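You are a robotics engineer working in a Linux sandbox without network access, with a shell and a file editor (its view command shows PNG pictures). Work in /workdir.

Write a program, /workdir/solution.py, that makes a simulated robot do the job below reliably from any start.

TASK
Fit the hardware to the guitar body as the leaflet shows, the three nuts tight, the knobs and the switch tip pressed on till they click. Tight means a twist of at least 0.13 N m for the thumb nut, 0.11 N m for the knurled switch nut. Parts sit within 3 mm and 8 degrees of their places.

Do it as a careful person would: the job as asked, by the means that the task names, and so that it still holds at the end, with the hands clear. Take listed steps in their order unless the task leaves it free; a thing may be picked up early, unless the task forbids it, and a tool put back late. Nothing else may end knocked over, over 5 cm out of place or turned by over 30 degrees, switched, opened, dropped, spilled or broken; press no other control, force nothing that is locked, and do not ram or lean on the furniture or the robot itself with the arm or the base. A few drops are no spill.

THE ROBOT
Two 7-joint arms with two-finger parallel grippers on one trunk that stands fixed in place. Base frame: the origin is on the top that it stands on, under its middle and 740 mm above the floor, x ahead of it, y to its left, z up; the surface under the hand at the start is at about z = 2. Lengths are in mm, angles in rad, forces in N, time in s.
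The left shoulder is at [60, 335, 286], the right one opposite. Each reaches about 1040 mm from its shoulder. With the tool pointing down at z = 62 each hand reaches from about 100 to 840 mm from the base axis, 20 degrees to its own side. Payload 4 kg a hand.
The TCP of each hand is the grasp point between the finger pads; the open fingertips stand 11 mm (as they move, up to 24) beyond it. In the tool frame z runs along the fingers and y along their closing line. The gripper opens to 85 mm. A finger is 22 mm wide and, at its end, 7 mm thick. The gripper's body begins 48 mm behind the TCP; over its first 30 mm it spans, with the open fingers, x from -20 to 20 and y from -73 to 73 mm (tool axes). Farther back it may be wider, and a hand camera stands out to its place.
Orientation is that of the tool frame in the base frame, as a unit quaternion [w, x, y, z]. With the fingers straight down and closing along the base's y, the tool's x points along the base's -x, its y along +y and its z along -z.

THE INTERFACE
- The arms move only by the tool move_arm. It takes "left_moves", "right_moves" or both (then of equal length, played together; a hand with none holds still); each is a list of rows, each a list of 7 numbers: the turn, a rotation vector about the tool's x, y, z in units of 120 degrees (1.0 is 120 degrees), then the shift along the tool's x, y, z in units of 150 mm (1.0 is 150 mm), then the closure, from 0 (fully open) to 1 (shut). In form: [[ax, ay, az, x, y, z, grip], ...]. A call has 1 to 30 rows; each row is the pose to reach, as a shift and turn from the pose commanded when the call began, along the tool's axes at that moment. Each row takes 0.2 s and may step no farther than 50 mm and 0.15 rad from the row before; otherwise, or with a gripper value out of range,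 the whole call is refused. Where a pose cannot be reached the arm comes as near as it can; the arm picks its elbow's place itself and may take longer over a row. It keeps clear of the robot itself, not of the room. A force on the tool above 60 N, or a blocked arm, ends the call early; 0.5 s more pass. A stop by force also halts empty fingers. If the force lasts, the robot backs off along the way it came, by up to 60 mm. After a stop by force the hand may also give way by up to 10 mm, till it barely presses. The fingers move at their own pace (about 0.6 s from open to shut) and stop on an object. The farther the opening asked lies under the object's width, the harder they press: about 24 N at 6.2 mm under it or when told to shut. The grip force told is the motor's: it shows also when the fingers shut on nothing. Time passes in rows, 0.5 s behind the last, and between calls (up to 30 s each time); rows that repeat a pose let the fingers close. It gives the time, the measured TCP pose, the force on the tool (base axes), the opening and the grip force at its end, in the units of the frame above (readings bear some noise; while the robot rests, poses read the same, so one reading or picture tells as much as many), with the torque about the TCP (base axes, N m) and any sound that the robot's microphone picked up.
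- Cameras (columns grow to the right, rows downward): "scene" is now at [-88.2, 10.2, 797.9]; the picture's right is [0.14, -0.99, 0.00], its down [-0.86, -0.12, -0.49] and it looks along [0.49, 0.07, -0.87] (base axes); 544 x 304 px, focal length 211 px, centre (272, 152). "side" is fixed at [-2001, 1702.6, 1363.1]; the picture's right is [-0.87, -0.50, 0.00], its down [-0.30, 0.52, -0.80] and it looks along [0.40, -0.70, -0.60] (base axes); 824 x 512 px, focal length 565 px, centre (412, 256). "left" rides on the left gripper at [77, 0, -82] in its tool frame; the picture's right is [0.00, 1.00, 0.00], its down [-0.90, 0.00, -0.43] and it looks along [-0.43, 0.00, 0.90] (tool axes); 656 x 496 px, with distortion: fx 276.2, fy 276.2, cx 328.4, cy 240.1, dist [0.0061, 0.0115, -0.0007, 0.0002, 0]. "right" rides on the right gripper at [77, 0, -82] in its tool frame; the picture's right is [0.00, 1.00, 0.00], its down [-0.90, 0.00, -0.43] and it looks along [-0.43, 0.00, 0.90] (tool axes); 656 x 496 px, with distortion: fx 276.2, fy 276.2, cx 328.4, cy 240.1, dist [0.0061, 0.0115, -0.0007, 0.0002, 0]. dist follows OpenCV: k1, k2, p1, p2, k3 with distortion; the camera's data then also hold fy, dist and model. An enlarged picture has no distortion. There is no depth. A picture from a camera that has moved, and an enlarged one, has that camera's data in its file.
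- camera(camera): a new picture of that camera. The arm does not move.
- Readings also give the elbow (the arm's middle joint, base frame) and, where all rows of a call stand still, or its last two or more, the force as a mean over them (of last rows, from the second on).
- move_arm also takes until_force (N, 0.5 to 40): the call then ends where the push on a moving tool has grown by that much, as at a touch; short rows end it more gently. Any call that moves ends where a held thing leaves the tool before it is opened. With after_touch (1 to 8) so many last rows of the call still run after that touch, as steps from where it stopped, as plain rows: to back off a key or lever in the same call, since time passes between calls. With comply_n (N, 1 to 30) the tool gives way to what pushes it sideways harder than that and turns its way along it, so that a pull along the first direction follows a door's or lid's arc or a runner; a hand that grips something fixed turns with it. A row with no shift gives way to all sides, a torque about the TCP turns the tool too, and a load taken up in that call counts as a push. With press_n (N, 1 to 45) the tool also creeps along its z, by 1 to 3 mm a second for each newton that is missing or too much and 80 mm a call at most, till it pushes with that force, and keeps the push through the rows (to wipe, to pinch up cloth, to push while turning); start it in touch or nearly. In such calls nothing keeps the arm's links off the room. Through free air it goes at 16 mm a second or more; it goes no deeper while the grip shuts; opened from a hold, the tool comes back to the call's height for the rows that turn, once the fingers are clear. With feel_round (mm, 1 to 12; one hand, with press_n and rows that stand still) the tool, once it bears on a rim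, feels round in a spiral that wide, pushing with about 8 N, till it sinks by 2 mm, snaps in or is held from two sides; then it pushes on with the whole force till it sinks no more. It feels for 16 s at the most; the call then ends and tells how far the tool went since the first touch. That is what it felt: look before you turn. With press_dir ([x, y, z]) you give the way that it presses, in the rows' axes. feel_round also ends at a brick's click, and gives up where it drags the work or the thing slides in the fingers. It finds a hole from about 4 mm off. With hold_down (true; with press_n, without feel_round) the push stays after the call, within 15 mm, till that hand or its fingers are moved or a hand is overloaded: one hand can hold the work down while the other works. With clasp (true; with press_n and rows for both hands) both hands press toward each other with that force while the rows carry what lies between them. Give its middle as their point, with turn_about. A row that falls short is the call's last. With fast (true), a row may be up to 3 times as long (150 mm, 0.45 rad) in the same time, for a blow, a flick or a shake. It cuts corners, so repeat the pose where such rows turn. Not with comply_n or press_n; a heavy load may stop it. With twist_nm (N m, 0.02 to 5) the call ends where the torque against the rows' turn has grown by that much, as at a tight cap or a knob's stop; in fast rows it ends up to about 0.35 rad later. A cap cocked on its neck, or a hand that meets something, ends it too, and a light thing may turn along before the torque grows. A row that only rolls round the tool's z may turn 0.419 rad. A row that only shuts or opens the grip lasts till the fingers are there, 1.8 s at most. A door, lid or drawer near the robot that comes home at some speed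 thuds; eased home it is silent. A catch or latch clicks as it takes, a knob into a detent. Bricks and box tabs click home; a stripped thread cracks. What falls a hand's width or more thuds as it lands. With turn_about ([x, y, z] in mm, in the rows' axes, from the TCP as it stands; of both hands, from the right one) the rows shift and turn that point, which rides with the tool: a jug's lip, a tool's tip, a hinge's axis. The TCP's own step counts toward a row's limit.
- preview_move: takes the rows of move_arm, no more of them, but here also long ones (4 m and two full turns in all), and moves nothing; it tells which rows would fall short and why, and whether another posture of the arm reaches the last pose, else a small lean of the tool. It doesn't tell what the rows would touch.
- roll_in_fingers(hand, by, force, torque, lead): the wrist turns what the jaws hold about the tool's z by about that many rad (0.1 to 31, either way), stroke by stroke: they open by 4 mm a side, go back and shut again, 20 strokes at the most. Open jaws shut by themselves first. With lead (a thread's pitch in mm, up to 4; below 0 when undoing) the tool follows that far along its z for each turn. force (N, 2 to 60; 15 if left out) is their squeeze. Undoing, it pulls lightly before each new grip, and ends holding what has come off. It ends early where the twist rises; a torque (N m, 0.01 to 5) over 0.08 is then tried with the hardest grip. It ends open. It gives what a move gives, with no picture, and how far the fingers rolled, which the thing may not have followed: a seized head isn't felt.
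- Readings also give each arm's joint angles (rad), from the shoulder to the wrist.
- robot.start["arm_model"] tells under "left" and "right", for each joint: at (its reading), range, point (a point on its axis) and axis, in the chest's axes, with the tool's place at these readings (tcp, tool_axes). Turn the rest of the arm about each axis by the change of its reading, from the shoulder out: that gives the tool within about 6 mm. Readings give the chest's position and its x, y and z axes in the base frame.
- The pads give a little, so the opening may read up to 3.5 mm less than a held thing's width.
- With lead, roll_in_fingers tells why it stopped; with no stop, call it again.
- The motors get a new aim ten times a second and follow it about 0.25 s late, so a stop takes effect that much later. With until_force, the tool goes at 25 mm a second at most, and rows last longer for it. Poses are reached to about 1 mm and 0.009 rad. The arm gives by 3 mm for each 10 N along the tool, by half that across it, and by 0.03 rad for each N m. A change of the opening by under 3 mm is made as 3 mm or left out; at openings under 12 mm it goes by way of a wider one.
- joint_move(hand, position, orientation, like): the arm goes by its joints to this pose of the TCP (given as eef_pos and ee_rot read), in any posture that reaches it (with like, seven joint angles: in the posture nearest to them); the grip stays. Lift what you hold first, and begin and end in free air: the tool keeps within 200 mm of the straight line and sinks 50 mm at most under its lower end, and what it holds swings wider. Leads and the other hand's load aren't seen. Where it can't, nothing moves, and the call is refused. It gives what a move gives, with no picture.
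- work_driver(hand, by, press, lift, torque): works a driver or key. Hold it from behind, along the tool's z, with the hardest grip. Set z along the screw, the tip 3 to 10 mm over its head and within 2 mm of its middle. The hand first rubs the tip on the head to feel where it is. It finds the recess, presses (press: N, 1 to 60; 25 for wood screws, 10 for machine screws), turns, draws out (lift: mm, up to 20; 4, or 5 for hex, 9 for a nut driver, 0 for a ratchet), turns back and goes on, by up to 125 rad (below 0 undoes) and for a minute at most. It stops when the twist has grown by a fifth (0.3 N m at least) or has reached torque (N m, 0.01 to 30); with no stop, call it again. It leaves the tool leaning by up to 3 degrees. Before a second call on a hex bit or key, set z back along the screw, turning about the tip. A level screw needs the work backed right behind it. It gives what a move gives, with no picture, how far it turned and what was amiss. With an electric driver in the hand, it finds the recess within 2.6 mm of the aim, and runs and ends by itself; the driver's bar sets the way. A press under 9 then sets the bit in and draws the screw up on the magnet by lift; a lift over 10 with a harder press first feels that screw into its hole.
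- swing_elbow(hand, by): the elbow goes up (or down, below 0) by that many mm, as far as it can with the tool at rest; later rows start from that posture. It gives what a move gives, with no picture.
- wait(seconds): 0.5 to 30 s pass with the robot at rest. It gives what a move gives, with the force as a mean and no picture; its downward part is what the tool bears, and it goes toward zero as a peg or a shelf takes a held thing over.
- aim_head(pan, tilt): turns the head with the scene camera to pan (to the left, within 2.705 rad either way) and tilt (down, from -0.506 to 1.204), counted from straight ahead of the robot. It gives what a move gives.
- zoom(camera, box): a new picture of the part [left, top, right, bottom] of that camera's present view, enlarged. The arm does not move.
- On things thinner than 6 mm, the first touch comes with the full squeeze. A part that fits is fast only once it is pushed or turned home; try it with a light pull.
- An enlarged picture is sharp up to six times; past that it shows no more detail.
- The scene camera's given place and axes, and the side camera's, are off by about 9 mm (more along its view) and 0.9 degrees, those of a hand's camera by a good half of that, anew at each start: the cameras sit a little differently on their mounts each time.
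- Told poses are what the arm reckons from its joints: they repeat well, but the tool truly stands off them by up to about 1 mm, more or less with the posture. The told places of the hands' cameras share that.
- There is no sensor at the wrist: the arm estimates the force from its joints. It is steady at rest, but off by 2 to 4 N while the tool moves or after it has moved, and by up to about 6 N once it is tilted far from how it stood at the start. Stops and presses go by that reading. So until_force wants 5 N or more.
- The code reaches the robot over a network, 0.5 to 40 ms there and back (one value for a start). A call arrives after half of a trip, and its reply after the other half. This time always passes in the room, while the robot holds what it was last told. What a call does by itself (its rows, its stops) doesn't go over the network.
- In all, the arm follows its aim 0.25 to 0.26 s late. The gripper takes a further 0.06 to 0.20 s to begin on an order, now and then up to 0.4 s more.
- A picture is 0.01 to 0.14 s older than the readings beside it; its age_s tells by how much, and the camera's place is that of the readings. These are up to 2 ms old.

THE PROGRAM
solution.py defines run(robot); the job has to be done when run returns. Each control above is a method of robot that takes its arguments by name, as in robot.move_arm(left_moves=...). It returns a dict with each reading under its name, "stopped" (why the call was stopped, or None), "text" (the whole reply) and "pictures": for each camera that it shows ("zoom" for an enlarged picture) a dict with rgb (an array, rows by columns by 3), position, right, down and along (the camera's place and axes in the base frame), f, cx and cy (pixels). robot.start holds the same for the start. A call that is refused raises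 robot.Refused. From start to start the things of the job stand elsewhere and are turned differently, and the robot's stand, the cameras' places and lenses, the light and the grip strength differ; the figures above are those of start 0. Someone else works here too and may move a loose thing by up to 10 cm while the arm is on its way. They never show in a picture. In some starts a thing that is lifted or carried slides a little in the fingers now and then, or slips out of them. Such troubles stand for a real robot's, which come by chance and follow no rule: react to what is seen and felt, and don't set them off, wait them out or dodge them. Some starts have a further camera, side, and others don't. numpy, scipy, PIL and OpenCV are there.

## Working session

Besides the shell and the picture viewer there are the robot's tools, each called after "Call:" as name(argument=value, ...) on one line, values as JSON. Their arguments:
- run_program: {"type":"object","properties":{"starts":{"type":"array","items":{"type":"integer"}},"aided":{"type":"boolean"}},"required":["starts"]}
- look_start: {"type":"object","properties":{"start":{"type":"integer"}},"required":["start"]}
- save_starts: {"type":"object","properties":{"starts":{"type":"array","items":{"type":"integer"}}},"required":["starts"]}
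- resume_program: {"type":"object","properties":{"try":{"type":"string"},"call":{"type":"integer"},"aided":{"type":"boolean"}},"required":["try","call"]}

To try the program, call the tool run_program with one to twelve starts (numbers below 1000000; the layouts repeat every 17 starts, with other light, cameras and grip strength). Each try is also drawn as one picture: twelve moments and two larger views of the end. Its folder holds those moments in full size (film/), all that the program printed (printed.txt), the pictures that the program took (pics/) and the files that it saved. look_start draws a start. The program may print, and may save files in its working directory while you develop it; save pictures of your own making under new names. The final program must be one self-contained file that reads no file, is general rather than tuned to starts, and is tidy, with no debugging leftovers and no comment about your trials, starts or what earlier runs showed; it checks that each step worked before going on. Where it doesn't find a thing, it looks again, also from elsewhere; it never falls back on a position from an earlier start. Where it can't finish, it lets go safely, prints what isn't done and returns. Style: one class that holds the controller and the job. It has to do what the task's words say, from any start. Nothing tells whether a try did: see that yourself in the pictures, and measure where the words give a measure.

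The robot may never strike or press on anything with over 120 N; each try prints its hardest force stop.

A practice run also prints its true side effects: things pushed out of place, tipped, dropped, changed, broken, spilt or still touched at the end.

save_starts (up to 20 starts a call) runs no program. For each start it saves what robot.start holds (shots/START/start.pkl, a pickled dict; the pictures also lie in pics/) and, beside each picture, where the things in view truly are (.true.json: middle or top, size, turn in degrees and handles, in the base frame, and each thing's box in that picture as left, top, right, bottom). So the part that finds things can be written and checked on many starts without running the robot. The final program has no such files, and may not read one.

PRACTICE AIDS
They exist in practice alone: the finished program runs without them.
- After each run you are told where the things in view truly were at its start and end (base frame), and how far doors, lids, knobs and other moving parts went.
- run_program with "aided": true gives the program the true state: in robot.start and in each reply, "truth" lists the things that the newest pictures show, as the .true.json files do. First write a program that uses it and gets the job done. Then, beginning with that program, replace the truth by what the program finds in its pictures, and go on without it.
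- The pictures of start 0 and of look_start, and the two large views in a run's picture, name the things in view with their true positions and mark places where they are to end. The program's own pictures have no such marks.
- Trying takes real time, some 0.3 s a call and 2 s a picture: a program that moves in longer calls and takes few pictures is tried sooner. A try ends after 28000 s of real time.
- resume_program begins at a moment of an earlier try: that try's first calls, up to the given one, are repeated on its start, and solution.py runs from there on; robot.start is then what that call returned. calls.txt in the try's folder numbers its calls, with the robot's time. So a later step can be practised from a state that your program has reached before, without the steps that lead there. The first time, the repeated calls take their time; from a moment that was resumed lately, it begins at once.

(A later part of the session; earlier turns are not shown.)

```bash
cd /workdir/dev; cat src/40_arm.py src/50_views.py
```

```text
    # ------------------------------------------------------------------ arms

    def reading(self, hand):
        """The pose of the tool, as last read."""
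        w, x, y, z = self.state[hand + "_ee_rot"]
        rotation = Rotation.from_quat([x, y, z, w]).as_matrix()
        return frame(rotation, np.array(self.state[hand + "_eef_pos"]) + self.bias[hand])

    def opening(self, hand):
        return self.state[hand + "_grip_width"]

    def rows(self, hand, poses, turns=rotvec):
        """The argument by which the robot is told a series of poses."""
        steps = np.linalg.inv(self.aim[hand]) @ np.array(poses)
        rows = np.c_[turns(steps) / np.radians(120), steps[:, :3, 3] / 150, np.full(len(steps), self.closure[hand])]
        return {hand + "_moves": rows.tolist()}

    def play(self, hand, poses, opening=None, **options):
        """Runs the tool through the poses; tells whether nothing stopped it."""
        if opening is not None:
            self.closure[hand] = float(np.clip(1 - opening / FULL_OPENING, 0, 1))
        for first in range(0, len(poses), 30):
            chunk = poses[first:first + 30]
            self.state = self.robot.move_arm(**self.rows(hand, chunk), **options)
            self.aim[hand] = self.reading(hand) if self.state["stopped"] else chunk[-1]
            self.clicked |= "snap" in self.state.get("heard", "")
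            self.check_hold(hand)
            if self.state["stopped"]:
                return False
        return True

    def check_hold(self, hand):
        part = self.held[hand]
        if part and self.opening(hand) < max(part.width - 5, 1):
            self.last_seen = self.reading(hand)[:3, 3]
            self.let_go(hand, part.width + 2 * RELEASE_GAP)
            raise RuntimeError("it slipped out of the fingers")

    def line(self, hand, goal, opening=None, step=20.0, rest=0, **options):
        """Moves the tool straight to a pose and lets it rest there for some rows."""
        poses = self.steps([self.aim[hand], goal], step) + [goal] * rest
        return self.play(hand, poses, opening, **options)

    def set_fingers(self, hand, opening):
        self.play(hand, [self.aim[hand]] * 2, opening)

    def settle(self, hand):
        """Lets the arm come to rest in free air, where its pose equals its aim."""
        self.state = self.robot.wait(seconds=1.2)
        self.aim[hand] = self.reading(hand)

    @staticmethod
    def steps(corners, step, angle=0.13):
        """Poses along straight lines through the corners, short enough for rows."""
        poses = []
        for start, goal in zip(corners, corners[1:]):
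            shift = goal[:3, 3] - start[:3, 3]
            spin = rotvec(goal[:3, :3] @ start[:3, :3].T)
            count = int(np.ceil(max(np.linalg.norm(shift) / step, np.linalg.norm(spin) / angle, 1e-3)))
            share = np.arange(1, count + 1)[:, None] / count
            poses += list(frame(turn(share * spin) @ start[:3, :3], start[:3, 3] + share * shift))
        return poses

    def wrist(self, hand, poses):
        """The wrist's place, counted from the shoulder."""
        return poses[..., :3, 3] - WRIST_TO_TCP * poses[..., :3, 2] - self.shoulder[hand]

    def posture(self, hand, poses):
        """With the elbow up: the wrist's distance from the shoulder, and the angle at which the upper arm rises."""
        wrist = self.wrist(hand, poses)
        span = np.linalg.norm(wrist, axis=-1)
        cosine = (UPPER_ARM ** 2 + span ** 2 - FOREARM ** 2) / (2 * UPPER_ARM * span)
        return span, np.arcsin(wrist[..., 2] / span) + np.arccos(np.clip(cosine, -1, 1))

    def strain(self, hand, poses):
        """How awkward tool poses are for an arm, more so near any that it failed to reach; inf if out of reach."""
        wrist, (span, rise) = self.wrist(hand, poses), self.posture(hand, poses)
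        outward = unit(wrist * [1, 1, 0])
        forearm = unit(wrist - UPPER_ARM * (np.cos(rise)[..., None] * outward + np.sin(rise)[..., None] * UP))
        side = np.cross(UP, outward)
        along, aside, under = (np.sum(poses[..., :3, 2] * axis, -1)
                               for axis in (forearm, side, np.cross(side, forearm)))
        bend = np.arccos(np.clip(along, -1, 1))
        twist = np.arctan(aside / np.where(np.abs(under) < 1e-6, 1e-6, under))
        hinge = np.cos(twist)[..., None] * side - np.sin(twist)[..., None] * np.cross(side, forearm)
        roll = np.abs(np.arctan2(np.sum(poses[..., :3, 0] * hinge, -1), -np.sum(poses[..., :3, 1] * hinge, -1)))
        bearing = np.abs(np.arctan2(wrist[..., 1], wrist[..., 0]))
        cost = (np.maximum(0, 330 - span) / 50) ** 2 + (np.maximum(0, span - 640) / 50) ** 2
        cost += 0.1 * roll + (np.maximum(0, roll - 2.2) / 0.5) ** 2 + (np.maximum(0, bend - 1.6) / 0.3) ** 2
        cost += twist ** 2 + (np.maximum(0, 0.4 - bend) / 0.25) ** 2 + (np.maximum(0, bearing - 1.5) / 0.4) ** 2
        cost += (np.maximum(0, rise - 1.3) / 0.15) ** 2
        for pose in self.unreached[hand][-8:]:
            near = np.linalg.norm(wrist - self.wrist(hand, pose), axis=-1) < 90
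            cost += near * (3 + 4 * (poses[..., :3, 0] @ pose[:3, 0] > 0.7))
        feasible = (span > REACH[0]) & (span < REACH[1]) & (rise < STEEPEST_ARM) & (bend < 1.95) & (roll < 3.0)
        return np.where(feasible & (bearing < 2.2), cost, np.inf)

    def polar(self, hand, pose):
        """A pose as bearing and radius of the wrist, height of the TCP, lean and roll."""
        wrist = self.wrist(hand, pose)
        bearing = np.arctan2(wrist[1], wrist[0])
        axes = turn(-bearing * UP) @ pose[:3, :3]
        lean = swing(-UP, axes[:, 2])
        across = turn(-lean) @ axes[:, 0]
        return np.array([bearing, np.hypot(*wrist[:2]), pose[2, 3], *lean[:2], np.arctan2(across[1], across[0])])

    def from_polar(self, hand, polar):
        """The reverse of polar; the tool leans about its TCP where the wrist would be out of reach."""
        bearing, radius, height, *lean, roll = polar
        axes = turn(bearing * UP) @ turn([*lean, 0]) @ turn(roll * UP) @ TOOL_DOWN
        outward = np.array([np.cos(bearing), np.sin(bearing), 0])
        place = self.shoulder[hand] + radius * outward + WRIST_TO_TCP * axes[:, 2]
        extra = np.array(sorted(np.arange(-0.6, 0.61, 0.02), key=abs))
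        poses = frame(turn(extra[:, None] * np.cross(UP, outward)) @ axes, [*place[:2], height])
        span, rise = self.posture(hand, poses)
        return poses[np.argmin(np.abs(span - np.clip(span, REACH[0] - 4, REACH[1] + 4))
                               + 100 * np.maximum(0, rise - STEEPEST_ARM - 0.02))]

    def routes(self, hand, goal):
        """Ways to a pose, the shortest first: straight if it is near, else up, round the shoulder and down."""
        start, end = self.polar(hand, self.aim[hand]), self.polar(hand, goal)
        wound = self.state[hand + "_joint angles"][6] * (-1 if hand == "left" else 1)
        start[5] = wound + wrap(start[5] - wound)
        if np.abs((end - start) / [0.3, 120, 150, 0.3, 0.3, 1]).max() < 1:
            yield [goal]
        for radius, level in product((np.inf, 450), (0, 130, 170, 220, 280, 350)):
            corners = np.array([start, start, end, end])
            corners[1:3, 1:3] = np.clip(corners[1:3, 1:3], [0, level], [radius, np.inf])
            yield [self.from_polar(hand, a + (b - a) * share) for a, b in zip(corners, corners[1:])
                   for share in np.linspace(0, 1, 1 + int(np.ceil(np.abs((b - a) / ROUTE_STEP).max())))[1:]] + [goal]

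    def shortfall(self, hand, poses):
        """By how much a route fails to keep its distance from things; toward its ends it may come nearer."""
        path = np.array([self.aim[hand], *self.steps([self.aim[hand]] + poses, 10.0)])
        room = self.headroom(hand, path)
        needed = np.minimum(*(room[tip] - 1 + 0.3 * np.linalg.norm(path[:, :3, 3] - path[tip, :3, 3], axis=1)
                              for tip in (0, -1)))
        return (np.minimum(needed, ROUTE_ROOM) - room).max()

    def route(self, hand, goal):
        """Rows along the first way to a pose that is clear, or else along the clearest."""
        tried = []
        for corners in self.routes(hand, goal):
            poses = self.steps([self.aim[hand]] + corners, 40.0)
            tried.append((self.shortfall(hand, poses), poses))
            if tried[-1][0] <= 0:
                break
        return min(tried, key=lambda pair: pair[0])[1]

    def passable(self, hand, poses):
        """Tells whether a route meets nothing, and asks the robot whether the arm can follow it."""
        some = poses[::-int(np.ceil(len(poses) / 30))][::-1]
        return (self.shortfall(hand, poses) < ROUTE_ROOM + 5
                and "fall short" not in self.robot.preview_move(**self.rows(hand, some, winding))["text"])

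    def swivel(self, hand):
        """How far the elbow has wandered from its place above the forearm."""
        return abs(self.state[hand + "_joint angles"][2])

    def arrived(self, hand, goal):
        miss = np.linalg.inv(goal) @ self.reading(hand)
        return np.linalg.norm(miss[:3, 3]) < 3 and np.linalg.norm(rotvec(miss)) < 0.025

    def fly(self, hand, goal, opening=None):
        """Tries to take the tool through free air to a pose, with the other hand out of the way."""
        other = HANDS[1 - HANDS.index(hand)]
        if not self.parked[other]:
            self.park(other)
        poses = self.route(hand, goal)
        if (self.swivel(hand) > 1 and len(poses) > 6 and not self.held[hand]) or not self.passable(hand, poses):
            self.unwind(hand, np.clip(self.polar(hand, goal)[0], -PARKING_BEARING, PARKING_BEARING))
            self.parked[hand], poses = False, self.route(hand, goal)
            if not self.passable(hand, poses):
                self.unreached[hand].append(goal)
                return False
        self.parked[hand] = False
        for _ in range(2):
            self.follow(hand, poses + [goal] * 4, opening)
            if self.arrived(hand, goal):
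                return True
            self.settle(hand)
            poses = self.route(hand, goal)
        self.unreached[hand].append(goal)
        return False

    def follow(self, hand, poses, opening=None):
        if not self.play(hand, poses, opening):
            self.bumps.append(carry(self.aim[hand], finger_points(self.opening(hand), 0)))
            self.line(hand, shifted(self.aim[hand], 40 * UP))
            self.draw_heights()
            raise RuntimeError("the hand met something on its way")

    def travel(self, hand, goal, opening=None):
        if not self.fly(hand, goal, opening):
            raise RuntimeError("the arm cannot get there")

    def unwind(self, hand, bearing):
        """Takes the hand high up at a bearing from its shoulder, and the arm into its plain posture."""
        pose = self.from_polar(hand, [bearing, 460, 340, 0, 0, 0])
        self.follow(hand, self.route(hand, pose) + [pose] * 3)
        if self.swivel(hand) > 0.35 or not self.arrived(hand, pose):
            x, y, z, w = Rotation.from_matrix(pose[:3, :3]).as_quat()
            with suppress(self.robot.Refused):
                self.robot.joint_move(hand=hand, position=pose[:3, 3].tolist(), orientation=[w, x, y, z],
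                                      like=[-bearing if hand == "left" else bearing, 0.38, 0, 1.25, 0, 1.5, 0])
            self.settle(hand)
            self.check_hold(hand)

    def park(self, hand):
        """Takes a hand out to its own side, clear of the other one."""
        self.unwind(hand, PARKING_BEARING if hand == "left" else -PARKING_BEARING)
        self.parked[hand] = True

    # ------------------------------------------------------------- obstacles

    def draw_heights(self, without=None):
        """Draws the height maps of all things but one: a tight one for the fingers, a wide one for the rest."""
        heights = np.kron(self.clutter.astype(np.float32), np.ones((MAP_CELL, MAP_CELL), np.float32))
        for centre in (*self.shoulder.values(), HEAD_POLE):
            cv2.circle(heights, tuple(int(index) for index in cells(centre)[::-1]), 60, 330, -1)
        for board in self.boards:
            top = area(carry(board, BOARD_CORNERS))
            heights[top] = np.maximum(heights[top], BOARD_SIZE[2])
        things = [carry(part.pose, part.kind.skin) for part in self.loose if part is not without] + self.bumps
        if self.body is not None:
            heights[area(carry(self.body, BODY_OUTLINE * 1.01))] = self.body[2, 3]
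            things += [carry(self.body @ step.home, step.kind.skin) for step in self.done]
            things += [carry(self.body @ place, solid.rims[0]) for solid, place in SOCKETS]
        for points in things:
            np.maximum.at(heights, cells(points), points[:, 2].astype(np.float32))
        self.tight, self.wide = (cv2.dilate(heights, np.ones((side, side), np.uint8)) for side in (3, 17))

    @staticmethod
    def height_over(heights, poses, points):
        """The least height of some points of the tool over a height map, for each of its poses."""
        room = np.empty(len(poses))
        for first in range(0, len(poses), 500):
            chunk = poses[first:first + 500].astype(np.float32)
            placed = np.swapaxes(chunk[:, :3, :3] @ points.T.astype(np.float32) + chunk[:, :3, 3:], 1, 2)
            room[first:first + 500] = (placed[..., 2] - heights[cells(placed)]).min(1)
        return room

    def clearance(self, poses, width, gap):
        """By how much the hand could sink from these poses, its fingers a gap from a part of that width."""
        return np.minimum(self.height_over(self.tight, poses, finger_points(width, gap)) - FINGER_ROOM,
                          self.height_over(self.wide, poses, hand_points(width + 2 * gap)) - HAND_ROOM)

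    def headroom(self, hand, poses):
        """The height by which the hand and what it holds clear all things, with room to the sides."""
        part = self.held[hand]
        points = [finger_points(self.opening(hand), 0), hand_points(self.opening(hand))]
        points += [within(part.grip, part.kind.skin[::12])] if part else [finger_points(20, 0)]
        return self.height_over(self.wide, poses, np.vstack(points))

    # --------------------------------------------------------------- cameras

    def picture(self, hand, box):
        """An enlarged picture of a box in a hand camera's view; the arm is at rest in free air."""
        view = view_of(self.robot.zoom(camera=hand, box=[float(edge) for edge in box])["pictures"]["zoom"])
        self.aim[hand] = view.tool = view.eye @ np.linalg.inv(CAMERA_MOUNT)
        self.bias[hand] = view.tool[:3, 3] - self.state[hand + "_eef_pos"]
        view.eye, view.hand, view.opening = view.tool @ self.mount[hand], hand, self.opening(hand)
        return view

    def look(self, hand, point, radius):
        """A picture from where the hand stands, just wide enough for a ball round the point."""
        lens = self.robot.start["pictures"][hand]
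        height, width = lens["rgb"].shape[:2]
        x, y, depth = within(self.reading(hand) @ self.mount[hand], point)
        half = np.clip(lens["f"] * radius * np.sqrt(x * x + y * y + depth * depth) / depth ** 2,
                       height / 12, height / 2.1) * np.array([width / height, 1])
        middle = np.clip(lens["f"] * np.array([x, y]) / depth + [lens["cx"], lens["cy"]], half, [width, height] - half)
        return self.picture(hand, [*(middle - half), *(middle + half)])

    def calibrate(self, hand):
        """Finds how a camera sits on its hand, from its pictures of the finger pads."""
        def edges(view, _):
            return pad_edges(view.opening)

        side, fits = 1 if hand == "left" else -1, []
        for bearing, lean in ((0.2, -0.5), (0.7, -0.3), (-0.5, -0.1)):
            self.travel(hand, self.from_polar(hand, [side * bearing, 400, 330, 0, lean, 0]), FULL_OPENING)
            views = [self.picture(hand, box) for box in PAD_BOXES[:-1]]
            self.play(hand, [self.aim[hand]] * 8, 30)
            views.append(self.picture(hand, PAD_BOXES[-1]))
            for view in views:
                view.eye = CAMERA_MOUNT
            across = np.arange(-13, 13.1, 0.7)
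            poses = search(views, frame(origin=np.arange(-15, 15.1, 1.5)[:, None] * CAMERA_MOUNT[:3, 2]),
                           grid(across, across, [0]) @ CAMERA_MOUNT[:3, :3].T, edges, np.zeros(3), 1.0)
            for pose in poses[:2]:
                pose = fit(views, pose, edges, np.zeros(3), [9, 9, 9, 0.012, 0.012, 0.012],
                           [1.5, 1, 0.7, 0.5, 0.35, 0.25, 0.2, 0.15])
                fits.append((np.divide(*edge_support(views, pose, edges, 0.15)), pose))
            share, pose = max(fits, key=lambda pair: pair[0])
            if share > 0.62:
                break
        self.mount[hand] = np.linalg.inv(pose) @ CAMERA_MOUNT
        self.set_fingers(hand, FULL_OPENING)

    def viewpoint(self, hand, point, distance, wish, taken):
        """The cost and the pose of the tool for seeing a point from near a direction, and from none taken before."""
        outward = unit((point - self.shoulder[hand]) * [1, 1, 0])
        roll, lean, sway = grid(np.arange(18) * np.pi / 9, np.arange(-0.6, 0.91, 0.15), [-0.3, 0, 0.3]).T
        tilt = -lean[:, None] * np.cross(UP, outward) + sway[:, None] * outward
        axes = np.array([self.aim[hand][:3, :3], *(turn(tilt) @ turn(roll[:, None] * UP) @ TOOL_DOWN)])
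        lines = unit(SIGHT_LINES[:3] if self.held[hand] else SIGHT_LINES)
        attitude, line, spare = grid(range(len(axes)), range(len(lines)), [0, 50, 120]).astype(int).T
        effort = np.linalg.norm(rotvec(axes @ axes[0].T), axis=1)[attitude]
        directions = -(axes[attitude] @ lines[line, :, None])[..., 0]
        eyes = point + (distance + spare)[:, None] * directions
        poses = frame(axes[attitude], eyes - axes[attitude] @ CAMERA_MOUNT[:3, 3])
        cost = self.strain(hand, poses) + 8 * angle_between(directions, unit(wish)) ** 2 + spare / 50
        cost += tilt_of(poses) ** 2 + (1.5 if self.held[hand] else 0.5) * effort
        cost += 0.3 * self.setbacks * self.random.random(len(axes))[attitude]
        for direction in taken:
            cost += 40 * np.maximum(0, 0.55 - angle_between(directions, direction)) ** 2
        order = np.argsort(cost)[:np.isfinite(cost).sum()]
        for first in range(0, len(order), 300):
            some = order[first:first + 300]
            sight = point + 12 * UP + np.arange(30, distance, 10)[:, None, None] * directions[some]
            some = some[(sight[..., 2] > self.wide[cells(sight)]).all(0) | (first > 2000)]
            some = some[self.headroom(hand, poses[some]) > 18]
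            if len(some):
                return cost[some[0]], poses[some[0]]
        return np.inf, None

    def views_of(self, point, radius, distance, wishes, hands=HANDS):
        """Pictures of a ball round the point, one from near each direction, by the hand that is better placed."""
        if len(hands) > 1:
            hands = sorted(hands, key=lambda hand: self.viewpoint(hand, point, distance, np.mean(wishes, 0), [])[0]
                           + 0.7 * self.parked[hand])
        views, taken = [], []
        for hand, _ in product(hands, range(len(wishes) + 2)):
            pose = self.viewpoint(hand, point, distance, wishes[len(views)], taken)[1]
            if pose is not None:
                taken.append(unit((pose @ CAMERA_MOUNT)[:3, 3] - point))
                if self.fly(hand, pose, None if self.held[hand] else FULL_OPENING):
                    views.append(self.look(hand, point, radius))
            if len(views) == len(wishes):
                break
        return views

    def stereo(self, point, radius, hands=HANDS):
        """Two close-ups of a ball round the point."""
        aside = self.aim[hands[0]][:3, 1] if self.held[hands[0]] else np.array([0.0, 1.0, 0.0])
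        views = self.views_of(point, radius, 185, [UP + 0.3 * aside, UP - 0.3 * aside], hands)
        if len(views) < 2:
            raise RuntimeError("no hand can look at the place")
        return views
```

```bash
cd /workdir/dev; cat src/60_bench.py src/70_plans.py
```

```text
    # ------------------------------------------------------------- the bench

    def overview(self):
        """Roughly where the body lies, as the head's camera sees it."""
        views = []
        for hand in HANDS:
            self.park(hand)
        for pan in (-0.7, 0.0, 0.7):
            self.robot.aim_head(pan=pan, tilt=1.0)
            views.append(view_of(self.robot.camera(camera="scene")["pictures"]["scene"]))
        ahead = (np.abs(self.places[..., 0] - 350) < 250) & (np.abs(self.places[..., 1]) < 850)
        return self.match_body(views, ahead, 15)[:3, 3]

    @staticmethod
    def match_body(views, allowed, degrees):
        contrast, pose = best_match(chart(views, BODY_HEIGHT)["teal"], outline_points(BODY_OUTLINE),
                                    np.radians(np.arange(0, 360, degrees)), 20, allowed)
        if contrast < 0.2:
            raise RuntimeError("the body is not to be seen")
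        return shifted(pose, BODY_HEIGHT * UP)

    def survey(self, middle):
        """Pictures from high up that cover the bench on both sides of a point."""
        views, wish = [], UP + 0.12 * min(self.setbacks, 3) * unit(self.random.normal(size=3) * [1, 1, 0])
        for row, offset in enumerate(range(-500, 501, 200)):
            for x in (500, 215) if row % 2 else (215, 500):
                views += self.views_of(np.array([x, middle[1] + offset, 10.0]), 175, 400, [wish])
        return views

    def distances(self, point):
        return np.linalg.norm(self.places[..., :2] - point[:2], axis=2)

    def find_bench(self):
        """Finds the body, the leaflet, the boards and the loose parts."""
        middle = self.overview() if self.body is None else self.leaflet[:3, 3] - [180, 0, 0]
        views = self.survey(middle)
        body = self.match_body(views, self.distances(middle) < 260, 4)
        maps = chart(views, 16.0)
        beside = ~area(carry(body, BODY_OUTLINE), MAP_CELL)
        contrast, leaflet = best_match(
            maps["paper"], grid(np.arange(0, 14, 2), np.arange(-LEAFLET_HALF_WIDTH, LEAFLET_HALF_WIDTH + 1, 2), [0]),
            np.radians(np.arange(-10, 11)), 14, beside & (self.distances(body[:3, 3]) < 480))
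        if contrast < 0.3:
            raise RuntimeError("the leaflet is not to be seen")
        self.body, self.leaflet, self.boards, self.loose, self.bumps = body, leaflet, [], [], []
        self.map_bench(maps)
        self.draw_heights()
        closer = self.find_boards(maps["brown"], beside & self.work_area)
        self.measure_body(body, views)
        self.take_stock(views + closer, 8)

    def map_bench(self, maps):
        """Marks out where parts may lie, and how high the leaflet, the wall and the things of other jobs stand."""
        depth, aside, _ = np.moveaxis(within(self.leaflet, self.places), -1, 0)
        leaflet = (depth > -6) & (np.abs(aside) < LEAFLET_HALF_WIDTH + 8)
        outside = np.abs(aside) > WORK_HALF_WIDTH
        self.marked = cv2.morphologyEx(maps["sharp"], cv2.MORPH_OPEN, np.ones((3, 3), np.uint8)) > 0.45
        self.clutter = np.select(
            [depth > WALL_DISTANCE, leaflet, (np.abs(aside) > WORK_HALF_WIDTH + 120) & (depth > -25),
             outside & (~maps["seen"] | grown(maps["foreign"] > 0.6, 2)), outside & grown(maps["sharp"] > 0.45, 2)],
            [2000, LEAFLET_HEIGHT * ramp(depth, -6, LEAFLET_HALF_DEPTH - 6) + 5, LEAFLET_HEIGHT, CLUTTER_HEIGHT, 25])
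        self.work_area = (np.abs(aside) < WORK_HALF_WIDTH + 25) & (depth < WALL_DISTANCE - 30) & ~leaflet
        self.work_area &= (aside < WORK_HALF_WIDTH) & (self.places[..., 0] > 30)
        for centre in (*self.shoulder.values(), HEAD_POLE):
            self.work_area &= self.distances(centre) > 60

    def find_boards(self, brown, allowed):
        """Finds the two boards that parts lie on by their colour; returns the closer views they are measured in."""
        closer = []
        for _ in range(2):
            contrast, guess = best_match(brown, outline_points(BOARD_CORNERS), np.radians(range(-30, 31, 3)), 12, allowed)
            if contrast < 0.15:
                break
            allowed = allowed & (self.distances(guess[:3, 3]) > 200)
            views = self.views_of(guess[:3, 3] + BOARD_SIZE[2] * UP, 175, 320, [UP + [0.25, 0, 0], UP - [0.25, 0, 0]])
            poses = search(views, guess @ frame(turn(np.radians(range(-5, 6))[:, None] * UP)),
                           grid(range(-30, 31, 2), range(-30, 31, 2), [0]), board_edges, np.zeros(3), 2.5)
            fits = [fit(views, pose, board_edges, np.zeros(3), [5, 5, 1e-3, 1e-4, 1e-4, 0.03], [5, 3, 2, 1, 0.7])
                    for pose in [guess, *poses[:3]]]
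            self.boards.append(max(fits, key=lambda board: edge_support(views, board, board_edges, 0.6)[0]))
            closer += views
        self.draw_heights()
        return closer

    def measure_body(self, body, views, hands=HANDS):
        """Refines a rough pose of the body, first in the views that it was found in, then in close-ups."""
        edges, across = body_edges(self.done, np.zeros(3), 200), np.arange(-14, 15, 2)
        body = fit(views, body, edges, np.zeros(3), [5, 5, 1, 1e-4, 1e-4, 0.03], [6, 4, 2.5, 1.5, 1])
        views = [view for x in (-65, 85) for view in self.stereo(carry(body, [x, 0, 0]), 115, hands)]
        edges = body_edges(self.done, np.zeros(3), 200)
        body = search(views, body @ frame(turn(np.radians(range(-5, 6))[:, None] * UP)), grid(across, across, [0]),
                      edges, np.zeros(3), 2.0)[0]
        body = fit(views, body, edges, np.zeros(3), [3, 3, 2, 1e-4, 1e-4, 0.02], [3, 2, 1.2, 0.7, 0.5])
        if np.divide(*edge_support(views, body, edges, 0.5)) < 0.4:
            raise RuntimeError("the body is not where it seemed to be")
        self.body = body
        self.draw_heights()

    def track_body(self, hand):
        """Finds and measures the body again, since it may have been pushed."""
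        views = self.views_of(carry(self.body, [20, 0, 0]), 280, 420, [UP], [hand])
        self.measure_body(self.match_body(views, self.distances(self.body[:3, 3]) < 160, 4), views, [hand])

    # ----------------------------------------------------------- loose parts

    def sure_parts(self):
        return [part for part in self.loose if part.share > SURELY]

    def missing(self, kind):
        return kind.count - sum(thing.kind is kind for thing in self.sure_parts() + self.done)

    def take_stock(self, views, misses):
        """Examines the likeliest spots in the views till each kind is complete or too many showed nothing."""
        levels = cv2.erode(np.minimum(self.tight[::MAP_CELL, ::MAP_CELL], self.body[2, 3]), disc(12))
        maps = chart(views, cv2.GaussianBlur(cv2.dilate(levels, disc(12)), (0, 0), 3) + 9)
        body = area(carry(self.body, BODY_OUTLINE), MAP_CELL)
        maps["dark"] *= np.where(grown(body, 11) & grown(~body, 5), 0.3, 1).astype(np.float32)
        fixed = [carry(self.body @ place, solid.rims[0]) for solid, place in SOCKETS]
        fixed += [carry(self.body @ step.home, step.kind.skin) for step in self.done]
        for kind in KINDS:
            glare = 0.8 if kind is HUMBUCKER else 0.3
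            layer = sum(maps[name] * (1 if name == kind.colour else glare) for name in PART_COLOURS)
            yaws = [0] if kind.round else np.radians(np.arange(0, 180, 12))
            tried, failures = np.zeros(MAP_SHAPE, bool), 0
            while self.missing(kind) > 0 and failures < misses:
                known = covered(np.vstack(fixed + [carry(part.pose, part.kind.skin) for part in self.sure_parts()]), 5)
                contrast, guess = best_match(layer * ~known, kind.skin, yaws, 8, self.work_area & ~known & ~tried)
                if contrast < 0.12:
                    break
                tried |= covered(carry(guess, np.vstack([share * kind.skin for share in (0, 0.3, 0.6, 1)])), 5)
                failures += self.examine(guess[:3, 3], kind, 12 + kind.radius / 4) is None

    def floors(self, point, kind):
        """The heights at which a part near the point may rest."""
        body = area(carry(self.body, BODY_OUTLINE))[cells(point + grid([-1, 0, 1], [-1, 0, 1], [0]) * kind.radius)]
        levels = list(self.body[2, 3] + np.arange(-14, 22, 7)) if body.any() else []
        return levels + ([] if body.all() else [0, BOARD_SIZE[2] - 0.5] + [PEG_SHOULDER] * (kind is SWITCH_RING))

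    def examine(self, point, kind, doubt):
        """Measures the part within the doubt of a point, likely one of this kind, and notes it among the loose."""
        rivals = [other for other in KINDS if (other.colour, other.round) == (kind.colour, kind.round)]
        point = np.array([*point[:2], np.median(self.floors(point, kind)) + 6])
        radius = max(other.radius for other in rivals) + doubt + 6
        views = self.views_of(point, radius, 185, [UP + [0, 0.3, 0], UP - [0, 0.3, 0]])
        if len(views) < 2:
            return None
        part = find_pose(views, kind, point, self.floors(point, kind), doubt)
        if part.share < 0.65:
            part = likeliest([part] + [find_pose(views, other, point, self.floors(point, other), doubt)
                                       for other in rivals if other is not kind])
        if part.share > PERHAPS and (part.share < SURELY or part.pose[2, 2] < 0.75):
            point, axis = carry(part.pose, part.kind.middle), part.pose[:3, 2] * (-1 if kind.round else 1)
            wish = UP + 0.7 * unit(axis * [1, 1, 0] + [1e-3, 0, 0])
            views += self.views_of(point, part.kind.radius + 14, 185, [wish], [views[0].hand])
            part = find_pose(views, part.kind, point, [carry(part.pose, part.kind.hull)[:, 2].min()], 6)
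        if part.share < PROBABLY or (kind.round and colour_shares(views, part.kind, part.pose)[kind.colour] < 0.35):
            return None
        return self.note(part)

    def note(self, part):
        """Adds a part to the loose ones, in place of any that was thought to lie there."""
        middle = carry(part.pose, part.kind.middle)
        if part.kind.round:
            part.pose = frame(turn(swing(UP, part.pose[:3, 2])), part.pose[:3, 3])
        if part.kind is SWITCH_RING and abs(middle[2] - PEG_SHOULDER) < 4:
            self.bumps.append(grid(np.arange(-6, 7), np.arange(-6, 7), [PEG_HEIGHT]) + middle * [1, 1, 0])
        self.loose = [other for other in self.loose
                      if np.linalg.norm(carry(other.pose, other.kind.middle) - middle) > 8] + [part]
        around = covered(carry(part.pose, part.kind.skin), 14)
        self.marked = self.marked & ~around
        self.clutter[around & (self.clutter <= CLUTTER_HEIGHT)
                     & (np.abs(within(self.leaflet, self.places)[..., 1]) > WORK_HALF_WIDTH)] = 0
        self.draw_heights()
        return part

    def forget(self, part):
        self.loose = [other for other in self.loose if other is not part]
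        self.last_seen = part.pose[:3, 3]
        self.draw_heights()

    def loose_parts(self, kind):
        """The known loose parts of a kind; if there is none, it is sought, first near where one was last."""
        def known():
            return [part for part in self.loose if part.kind is kind]

        if self.last_seen is not None:
            point, self.last_seen = self.last_seen * [1, 1, 0] + 15 * UP, None
            self.take_stock(self.views_of(point, 150, 330, [UP + [0.25, 0, 0], UP - [0.25, 0, 0]]), 3)
        if not known():
            self.take_stock(self.survey(self.leaflet[:3, 3]), 8)
        if not known():
            self.find_bench()
        if not known():
            raise RuntimeError("it is nowhere to be seen")
        return known()

    # ----------------------------------------------------------------- plans

    def picking(self, hand, part, hold):
        """For each grip of a hold, the cheapest way to take a part by it: the cost, the tool's pose and the gap."""
        poses = (part.pose @ part.kind.spins)[None] @ hold.grips[:, None]
        skin = carry(part.pose, part.kind.skin)
        sunk = np.clip(self.tight[cells(skin)].min() - skin[:, 2].min(), 0, 1.5)
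        cost = 0.7 * tilt_of(poses) + tilt_of(poses) ** 2 + 3 * poses[..., 2, 1] ** 2
        cost += self.setbacks * self.random.random(poses.shape[1])
        cost[(tilt_of(poses) > 1.1) | (np.abs(poses[..., 2, 1]) > 0.65)] = np.inf
        cost[np.isfinite(cost)] += self.strain(hand, poses[np.isfinite(cost)])
        extra, gaps = np.full(cost.shape, np.inf), np.zeros(cost.shape)
        for gap, price in reversed(GRIP_GAPS):
            gap = min(gap, (FULL_OPENING - hold.width) / 2)
            free = np.isfinite(cost) & (np.isfinite(extra) | (gaps == 0).all())
            for distance in (0, 25):
                free[free] = self.clearance(shifted(poses[free], distance * way_out(poses[free]) + sunk * UP),
                                            hold.width, gap) > 0
            extra[free], gaps[free] = price, gap
        free = np.isfinite(extra)
        extra[free] += 0.6 * (self.height_over(self.wide, poses[free], finger_points(hold.width, 4)) < 0)
        best = np.arange(len(poses)), (cost + extra).argmin(1)
        return (cost + extra)[best], poses[best], gaps[best]

    def fitting(self, hand, step, width, grips, slack=0.0):
        """For each grip, the cheapest way to fit the part from it: the cost, the spin and the height of release."""
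        poses = (self.body @ step.home @ step.kind.spins)[None] @ grips[:, None]
        cost = (1 + self.setbacks) * (1.5 * tilt_of(poses) + 1.5 * tilt_of(poses) ** 2)
        cost[tilt_of(poses) > (0.01 if step.twist else 1.15)] = np.inf
        if step.twist:
            cost[np.hypot(*grips[:, :2, 3].T) > 1.5] = np.inf
        cost[np.isfinite(cost)] += self.strain(hand, poses[np.isfinite(cost)])
        lift = np.zeros(cost.shape)
        lift[np.isfinite(cost)] = -self.clearance(poses[np.isfinite(cost)], width, RELEASE_GAP)
        cost[lift > step.drop + slack + 0.2 * self.setbacks] = np.inf
        lift = np.maximum(0, lift)
        cost += 0.2 * lift
        if step.twist:
            cost = ndimage.maximum_filter1d(cost, 5, axis=1, mode="wrap")
        best = np.arange(len(poses)), cost.argmin(1)
        return cost[best], step.kind.spins[best[1]], lift[best]

    def free_spots(self, kind):
        """Some level spots on the bench and the boards with room round them for a part."""
        heights = self.tight[::MAP_CELL, ::MAP_CELL]
        uneven = (cv2.morphologyEx(heights, cv2.MORPH_GRADIENT, disc(1)) > 1) | (heights > 20) | ~self.work_area
        radius = max(38, kind.radius + 12) / MAP_CELL
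        free = ~grown(uneven, radius)
        unmarked = free & ~grown(self.marked, radius / 2)
        spots = (self.places + heights[..., None] * UP)[::8, ::8][(unmarked if unmarked.sum() > 2000 else free)[::8, ::8]]
        return self.random.permutation(spots)[:100]

    def resting(self, hand, step, width, grip, spots):
        """The cheapest way to set a part down on a spot and later take it on from there: the cost and the tool's pose.

        A round part that lies on its side will be taken at a slant, with the wrist toward its top.
        """
        rest, target = rests(step.kind, width, grip[None])[1][0], (self.body @ step.home)[:3, 3]
        top = (rest @ np.linalg.inv(grip))[:3, 2]
        lying = step.kind.round and abs(top[2]) < 0.5
        retake = frame(turn(np.arctan2(-top[1], -top[0]) * UP) @ turn([0, -0.9 * lying, 0]) @ TOOL_DOWN, 20 * UP)
        floors = frame(headings(12)[:, None], spots)
        later = np.min([self.strain(other, floors @ retake)
                        + self.strain(other, frame(headings(12) @ retake[:3, :3], target)).min() for other in HANDS], 0)
        room = self.height_over(self.wide, (floors @ retake).reshape(-1, 4, 4), hand_points(width + 12))
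        later += 8 * (room.reshape(later.shape) < HAND_ROOM + 3)
        poses = floors @ rest
        cost = self.strain(hand, poses) + np.minimum(later if lying else later.min(0), 12)
        cost += 0.002 * np.linalg.norm(spots - target, axis=1)
        able = np.isfinite(cost)
        cost[able] += np.where(self.clearance(shifted(poses[able], 2 * UP), width, RELEASE_GAP) > -0.5, 0, np.inf)
        best = np.unravel_index(cost.argmin(), cost.shape)
        return cost[best], poses[best]

    def plan(self, step):
        """The cheapest way to take a loose part: straight to its place, or first to a spot where it lies better.

        There is none if things leave no room for the fingers.
        """
        plans, takes = [], []
        for part in self.loose_parts(step.kind):
            self.draw_heights(without=part)
            for hand, hold in product(HANDS, step.kind.holds):
                cost, poses, gaps = self.picking(hand, part, hold)
                able = np.isfinite(cost)
                if able.any():
                    takes.append(SimpleNamespace(part=part, hand=hand, width=hold.width, grips=hold.grips[able],
                                                 cost=(cost + hold.cost)[able] + 8 * (part.share < SURELY),
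                                                 poses=poses[able], gaps=gaps[able]))
                    cost = takes[-1].cost + self.fitting(hand, step, hold.width, takes[-1].grips)[0]
                    plans.append((cost.min() + 0.3 * self.parked[hand], takes[-1], cost.argmin(), True))
        self.draw_heights()
        detour = 3 + 2 * self.detours
        if min((plan[0] for plan in plans), default=np.inf) > detour + 2:
            spots = self.free_spots(step.kind)
            for take in takes:
                cost, poses = rests(step.kind, take.width, take.grips)
                cost += detour + take.cost
                order = np.argsort(cost)
                for index in order[np.sort(np.unique(tilt_of(poses[order]) // 0.15, return_index=True)[1])[:6]]:
                    plans.append((cost[index] + self.resting(take.hand, step, take.width, take.grips[index], spots)[0],
                                  take, index, False))
        cost, take, index, direct = min(plans, key=lambda plan: plan[0], default=(np.inf, None, 0, False))
        if not np.isfinite(cost):
            return None
        return SimpleNamespace(part=take.part, hand=take.hand, width=take.width, pose=take.poses[index],
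                               gap=take.gaps[index], direct=direct, cost=cost)

    def opening_for(self, skin):
        """The shift that takes a part, given by the points of its skin, farthest into the open on its level."""
        level = (np.abs(self.tight[::MAP_CELL, ::MAP_CELL] - skin[:, 2].min()) < 4) & self.work_area
        room = MAP_CELL * (ndimage.distance_transform_edt(level) - ndimage.distance_transform_edt(~level))
        shifts = (headings(16)[:, None, :, 0] * [[15], [25], [40], [60]]).reshape(-1, 3)
        path = skin[::5] + np.linspace(0, 1, 7)[:, None, None, None] * shifts[:, None]
        room = room[cells(path, MAP_CELL)].min(2)
        merit = np.minimum(room[-1], 20) - 0.1 * np.linalg.norm(shifts, axis=1) + 3 * (room.min(0) - room[0])
        return shifts[np.argmax(merit + 2 * self.setbacks * self.random.random(len(shifts)))]

    def touching(self, point, opening=0.0, shift=np.zeros(3)):
        """The hand and its pose with the fingertips at a point, from where they are free to make a shift."""
        lean_x, lean_y, roll, x, y = grid(*[[0, -0.22, 0.22, -0.45, 0.45]] * 2, np.arange(48) * np.pi / 24,
                                          [0, -4, 4, -7.5, 7.5], [0, -3.5, 3.5]).T
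        poses = frame(turn(np.c_[lean_x, lean_y, 0 * x]) @ turn(roll[:, None] * UP) @ TOOL_DOWN, point)
        lowest = np.clip(-30 * poses[:, 2, :2], -4, 4)
        poses = poses @ frame(origin=np.c_[np.c_[x, y] - lowest, 0 * x - fingertip(opening)])
        cost = np.array([self.strain(hand, poses) + 0.7 * self.parked[hand]
                         + 0.5 * np.linalg.norm(rotvec(poses @ np.linalg.inv(self.aim[hand])), axis=1) for hand in HANDS])
        cost += 6 * tilt_of(poses) + 0.3 * np.abs(x) + 0.6 * np.abs(y)
        for share in (0, 0.5, 1):
            able = np.flatnonzero(np.isfinite(cost).any(0))
            cost[:, able[self.clearance(shifted(poses[able], share * shift), opening, 0) < 0]] = np.inf
        if not np.isfinite(cost.min()):
            raise RuntimeError("there is no room for the fingers")
        hand, index = np.unravel_index(cost.argmin(), cost.shape)
        return HANDS[hand], poses[index]
```

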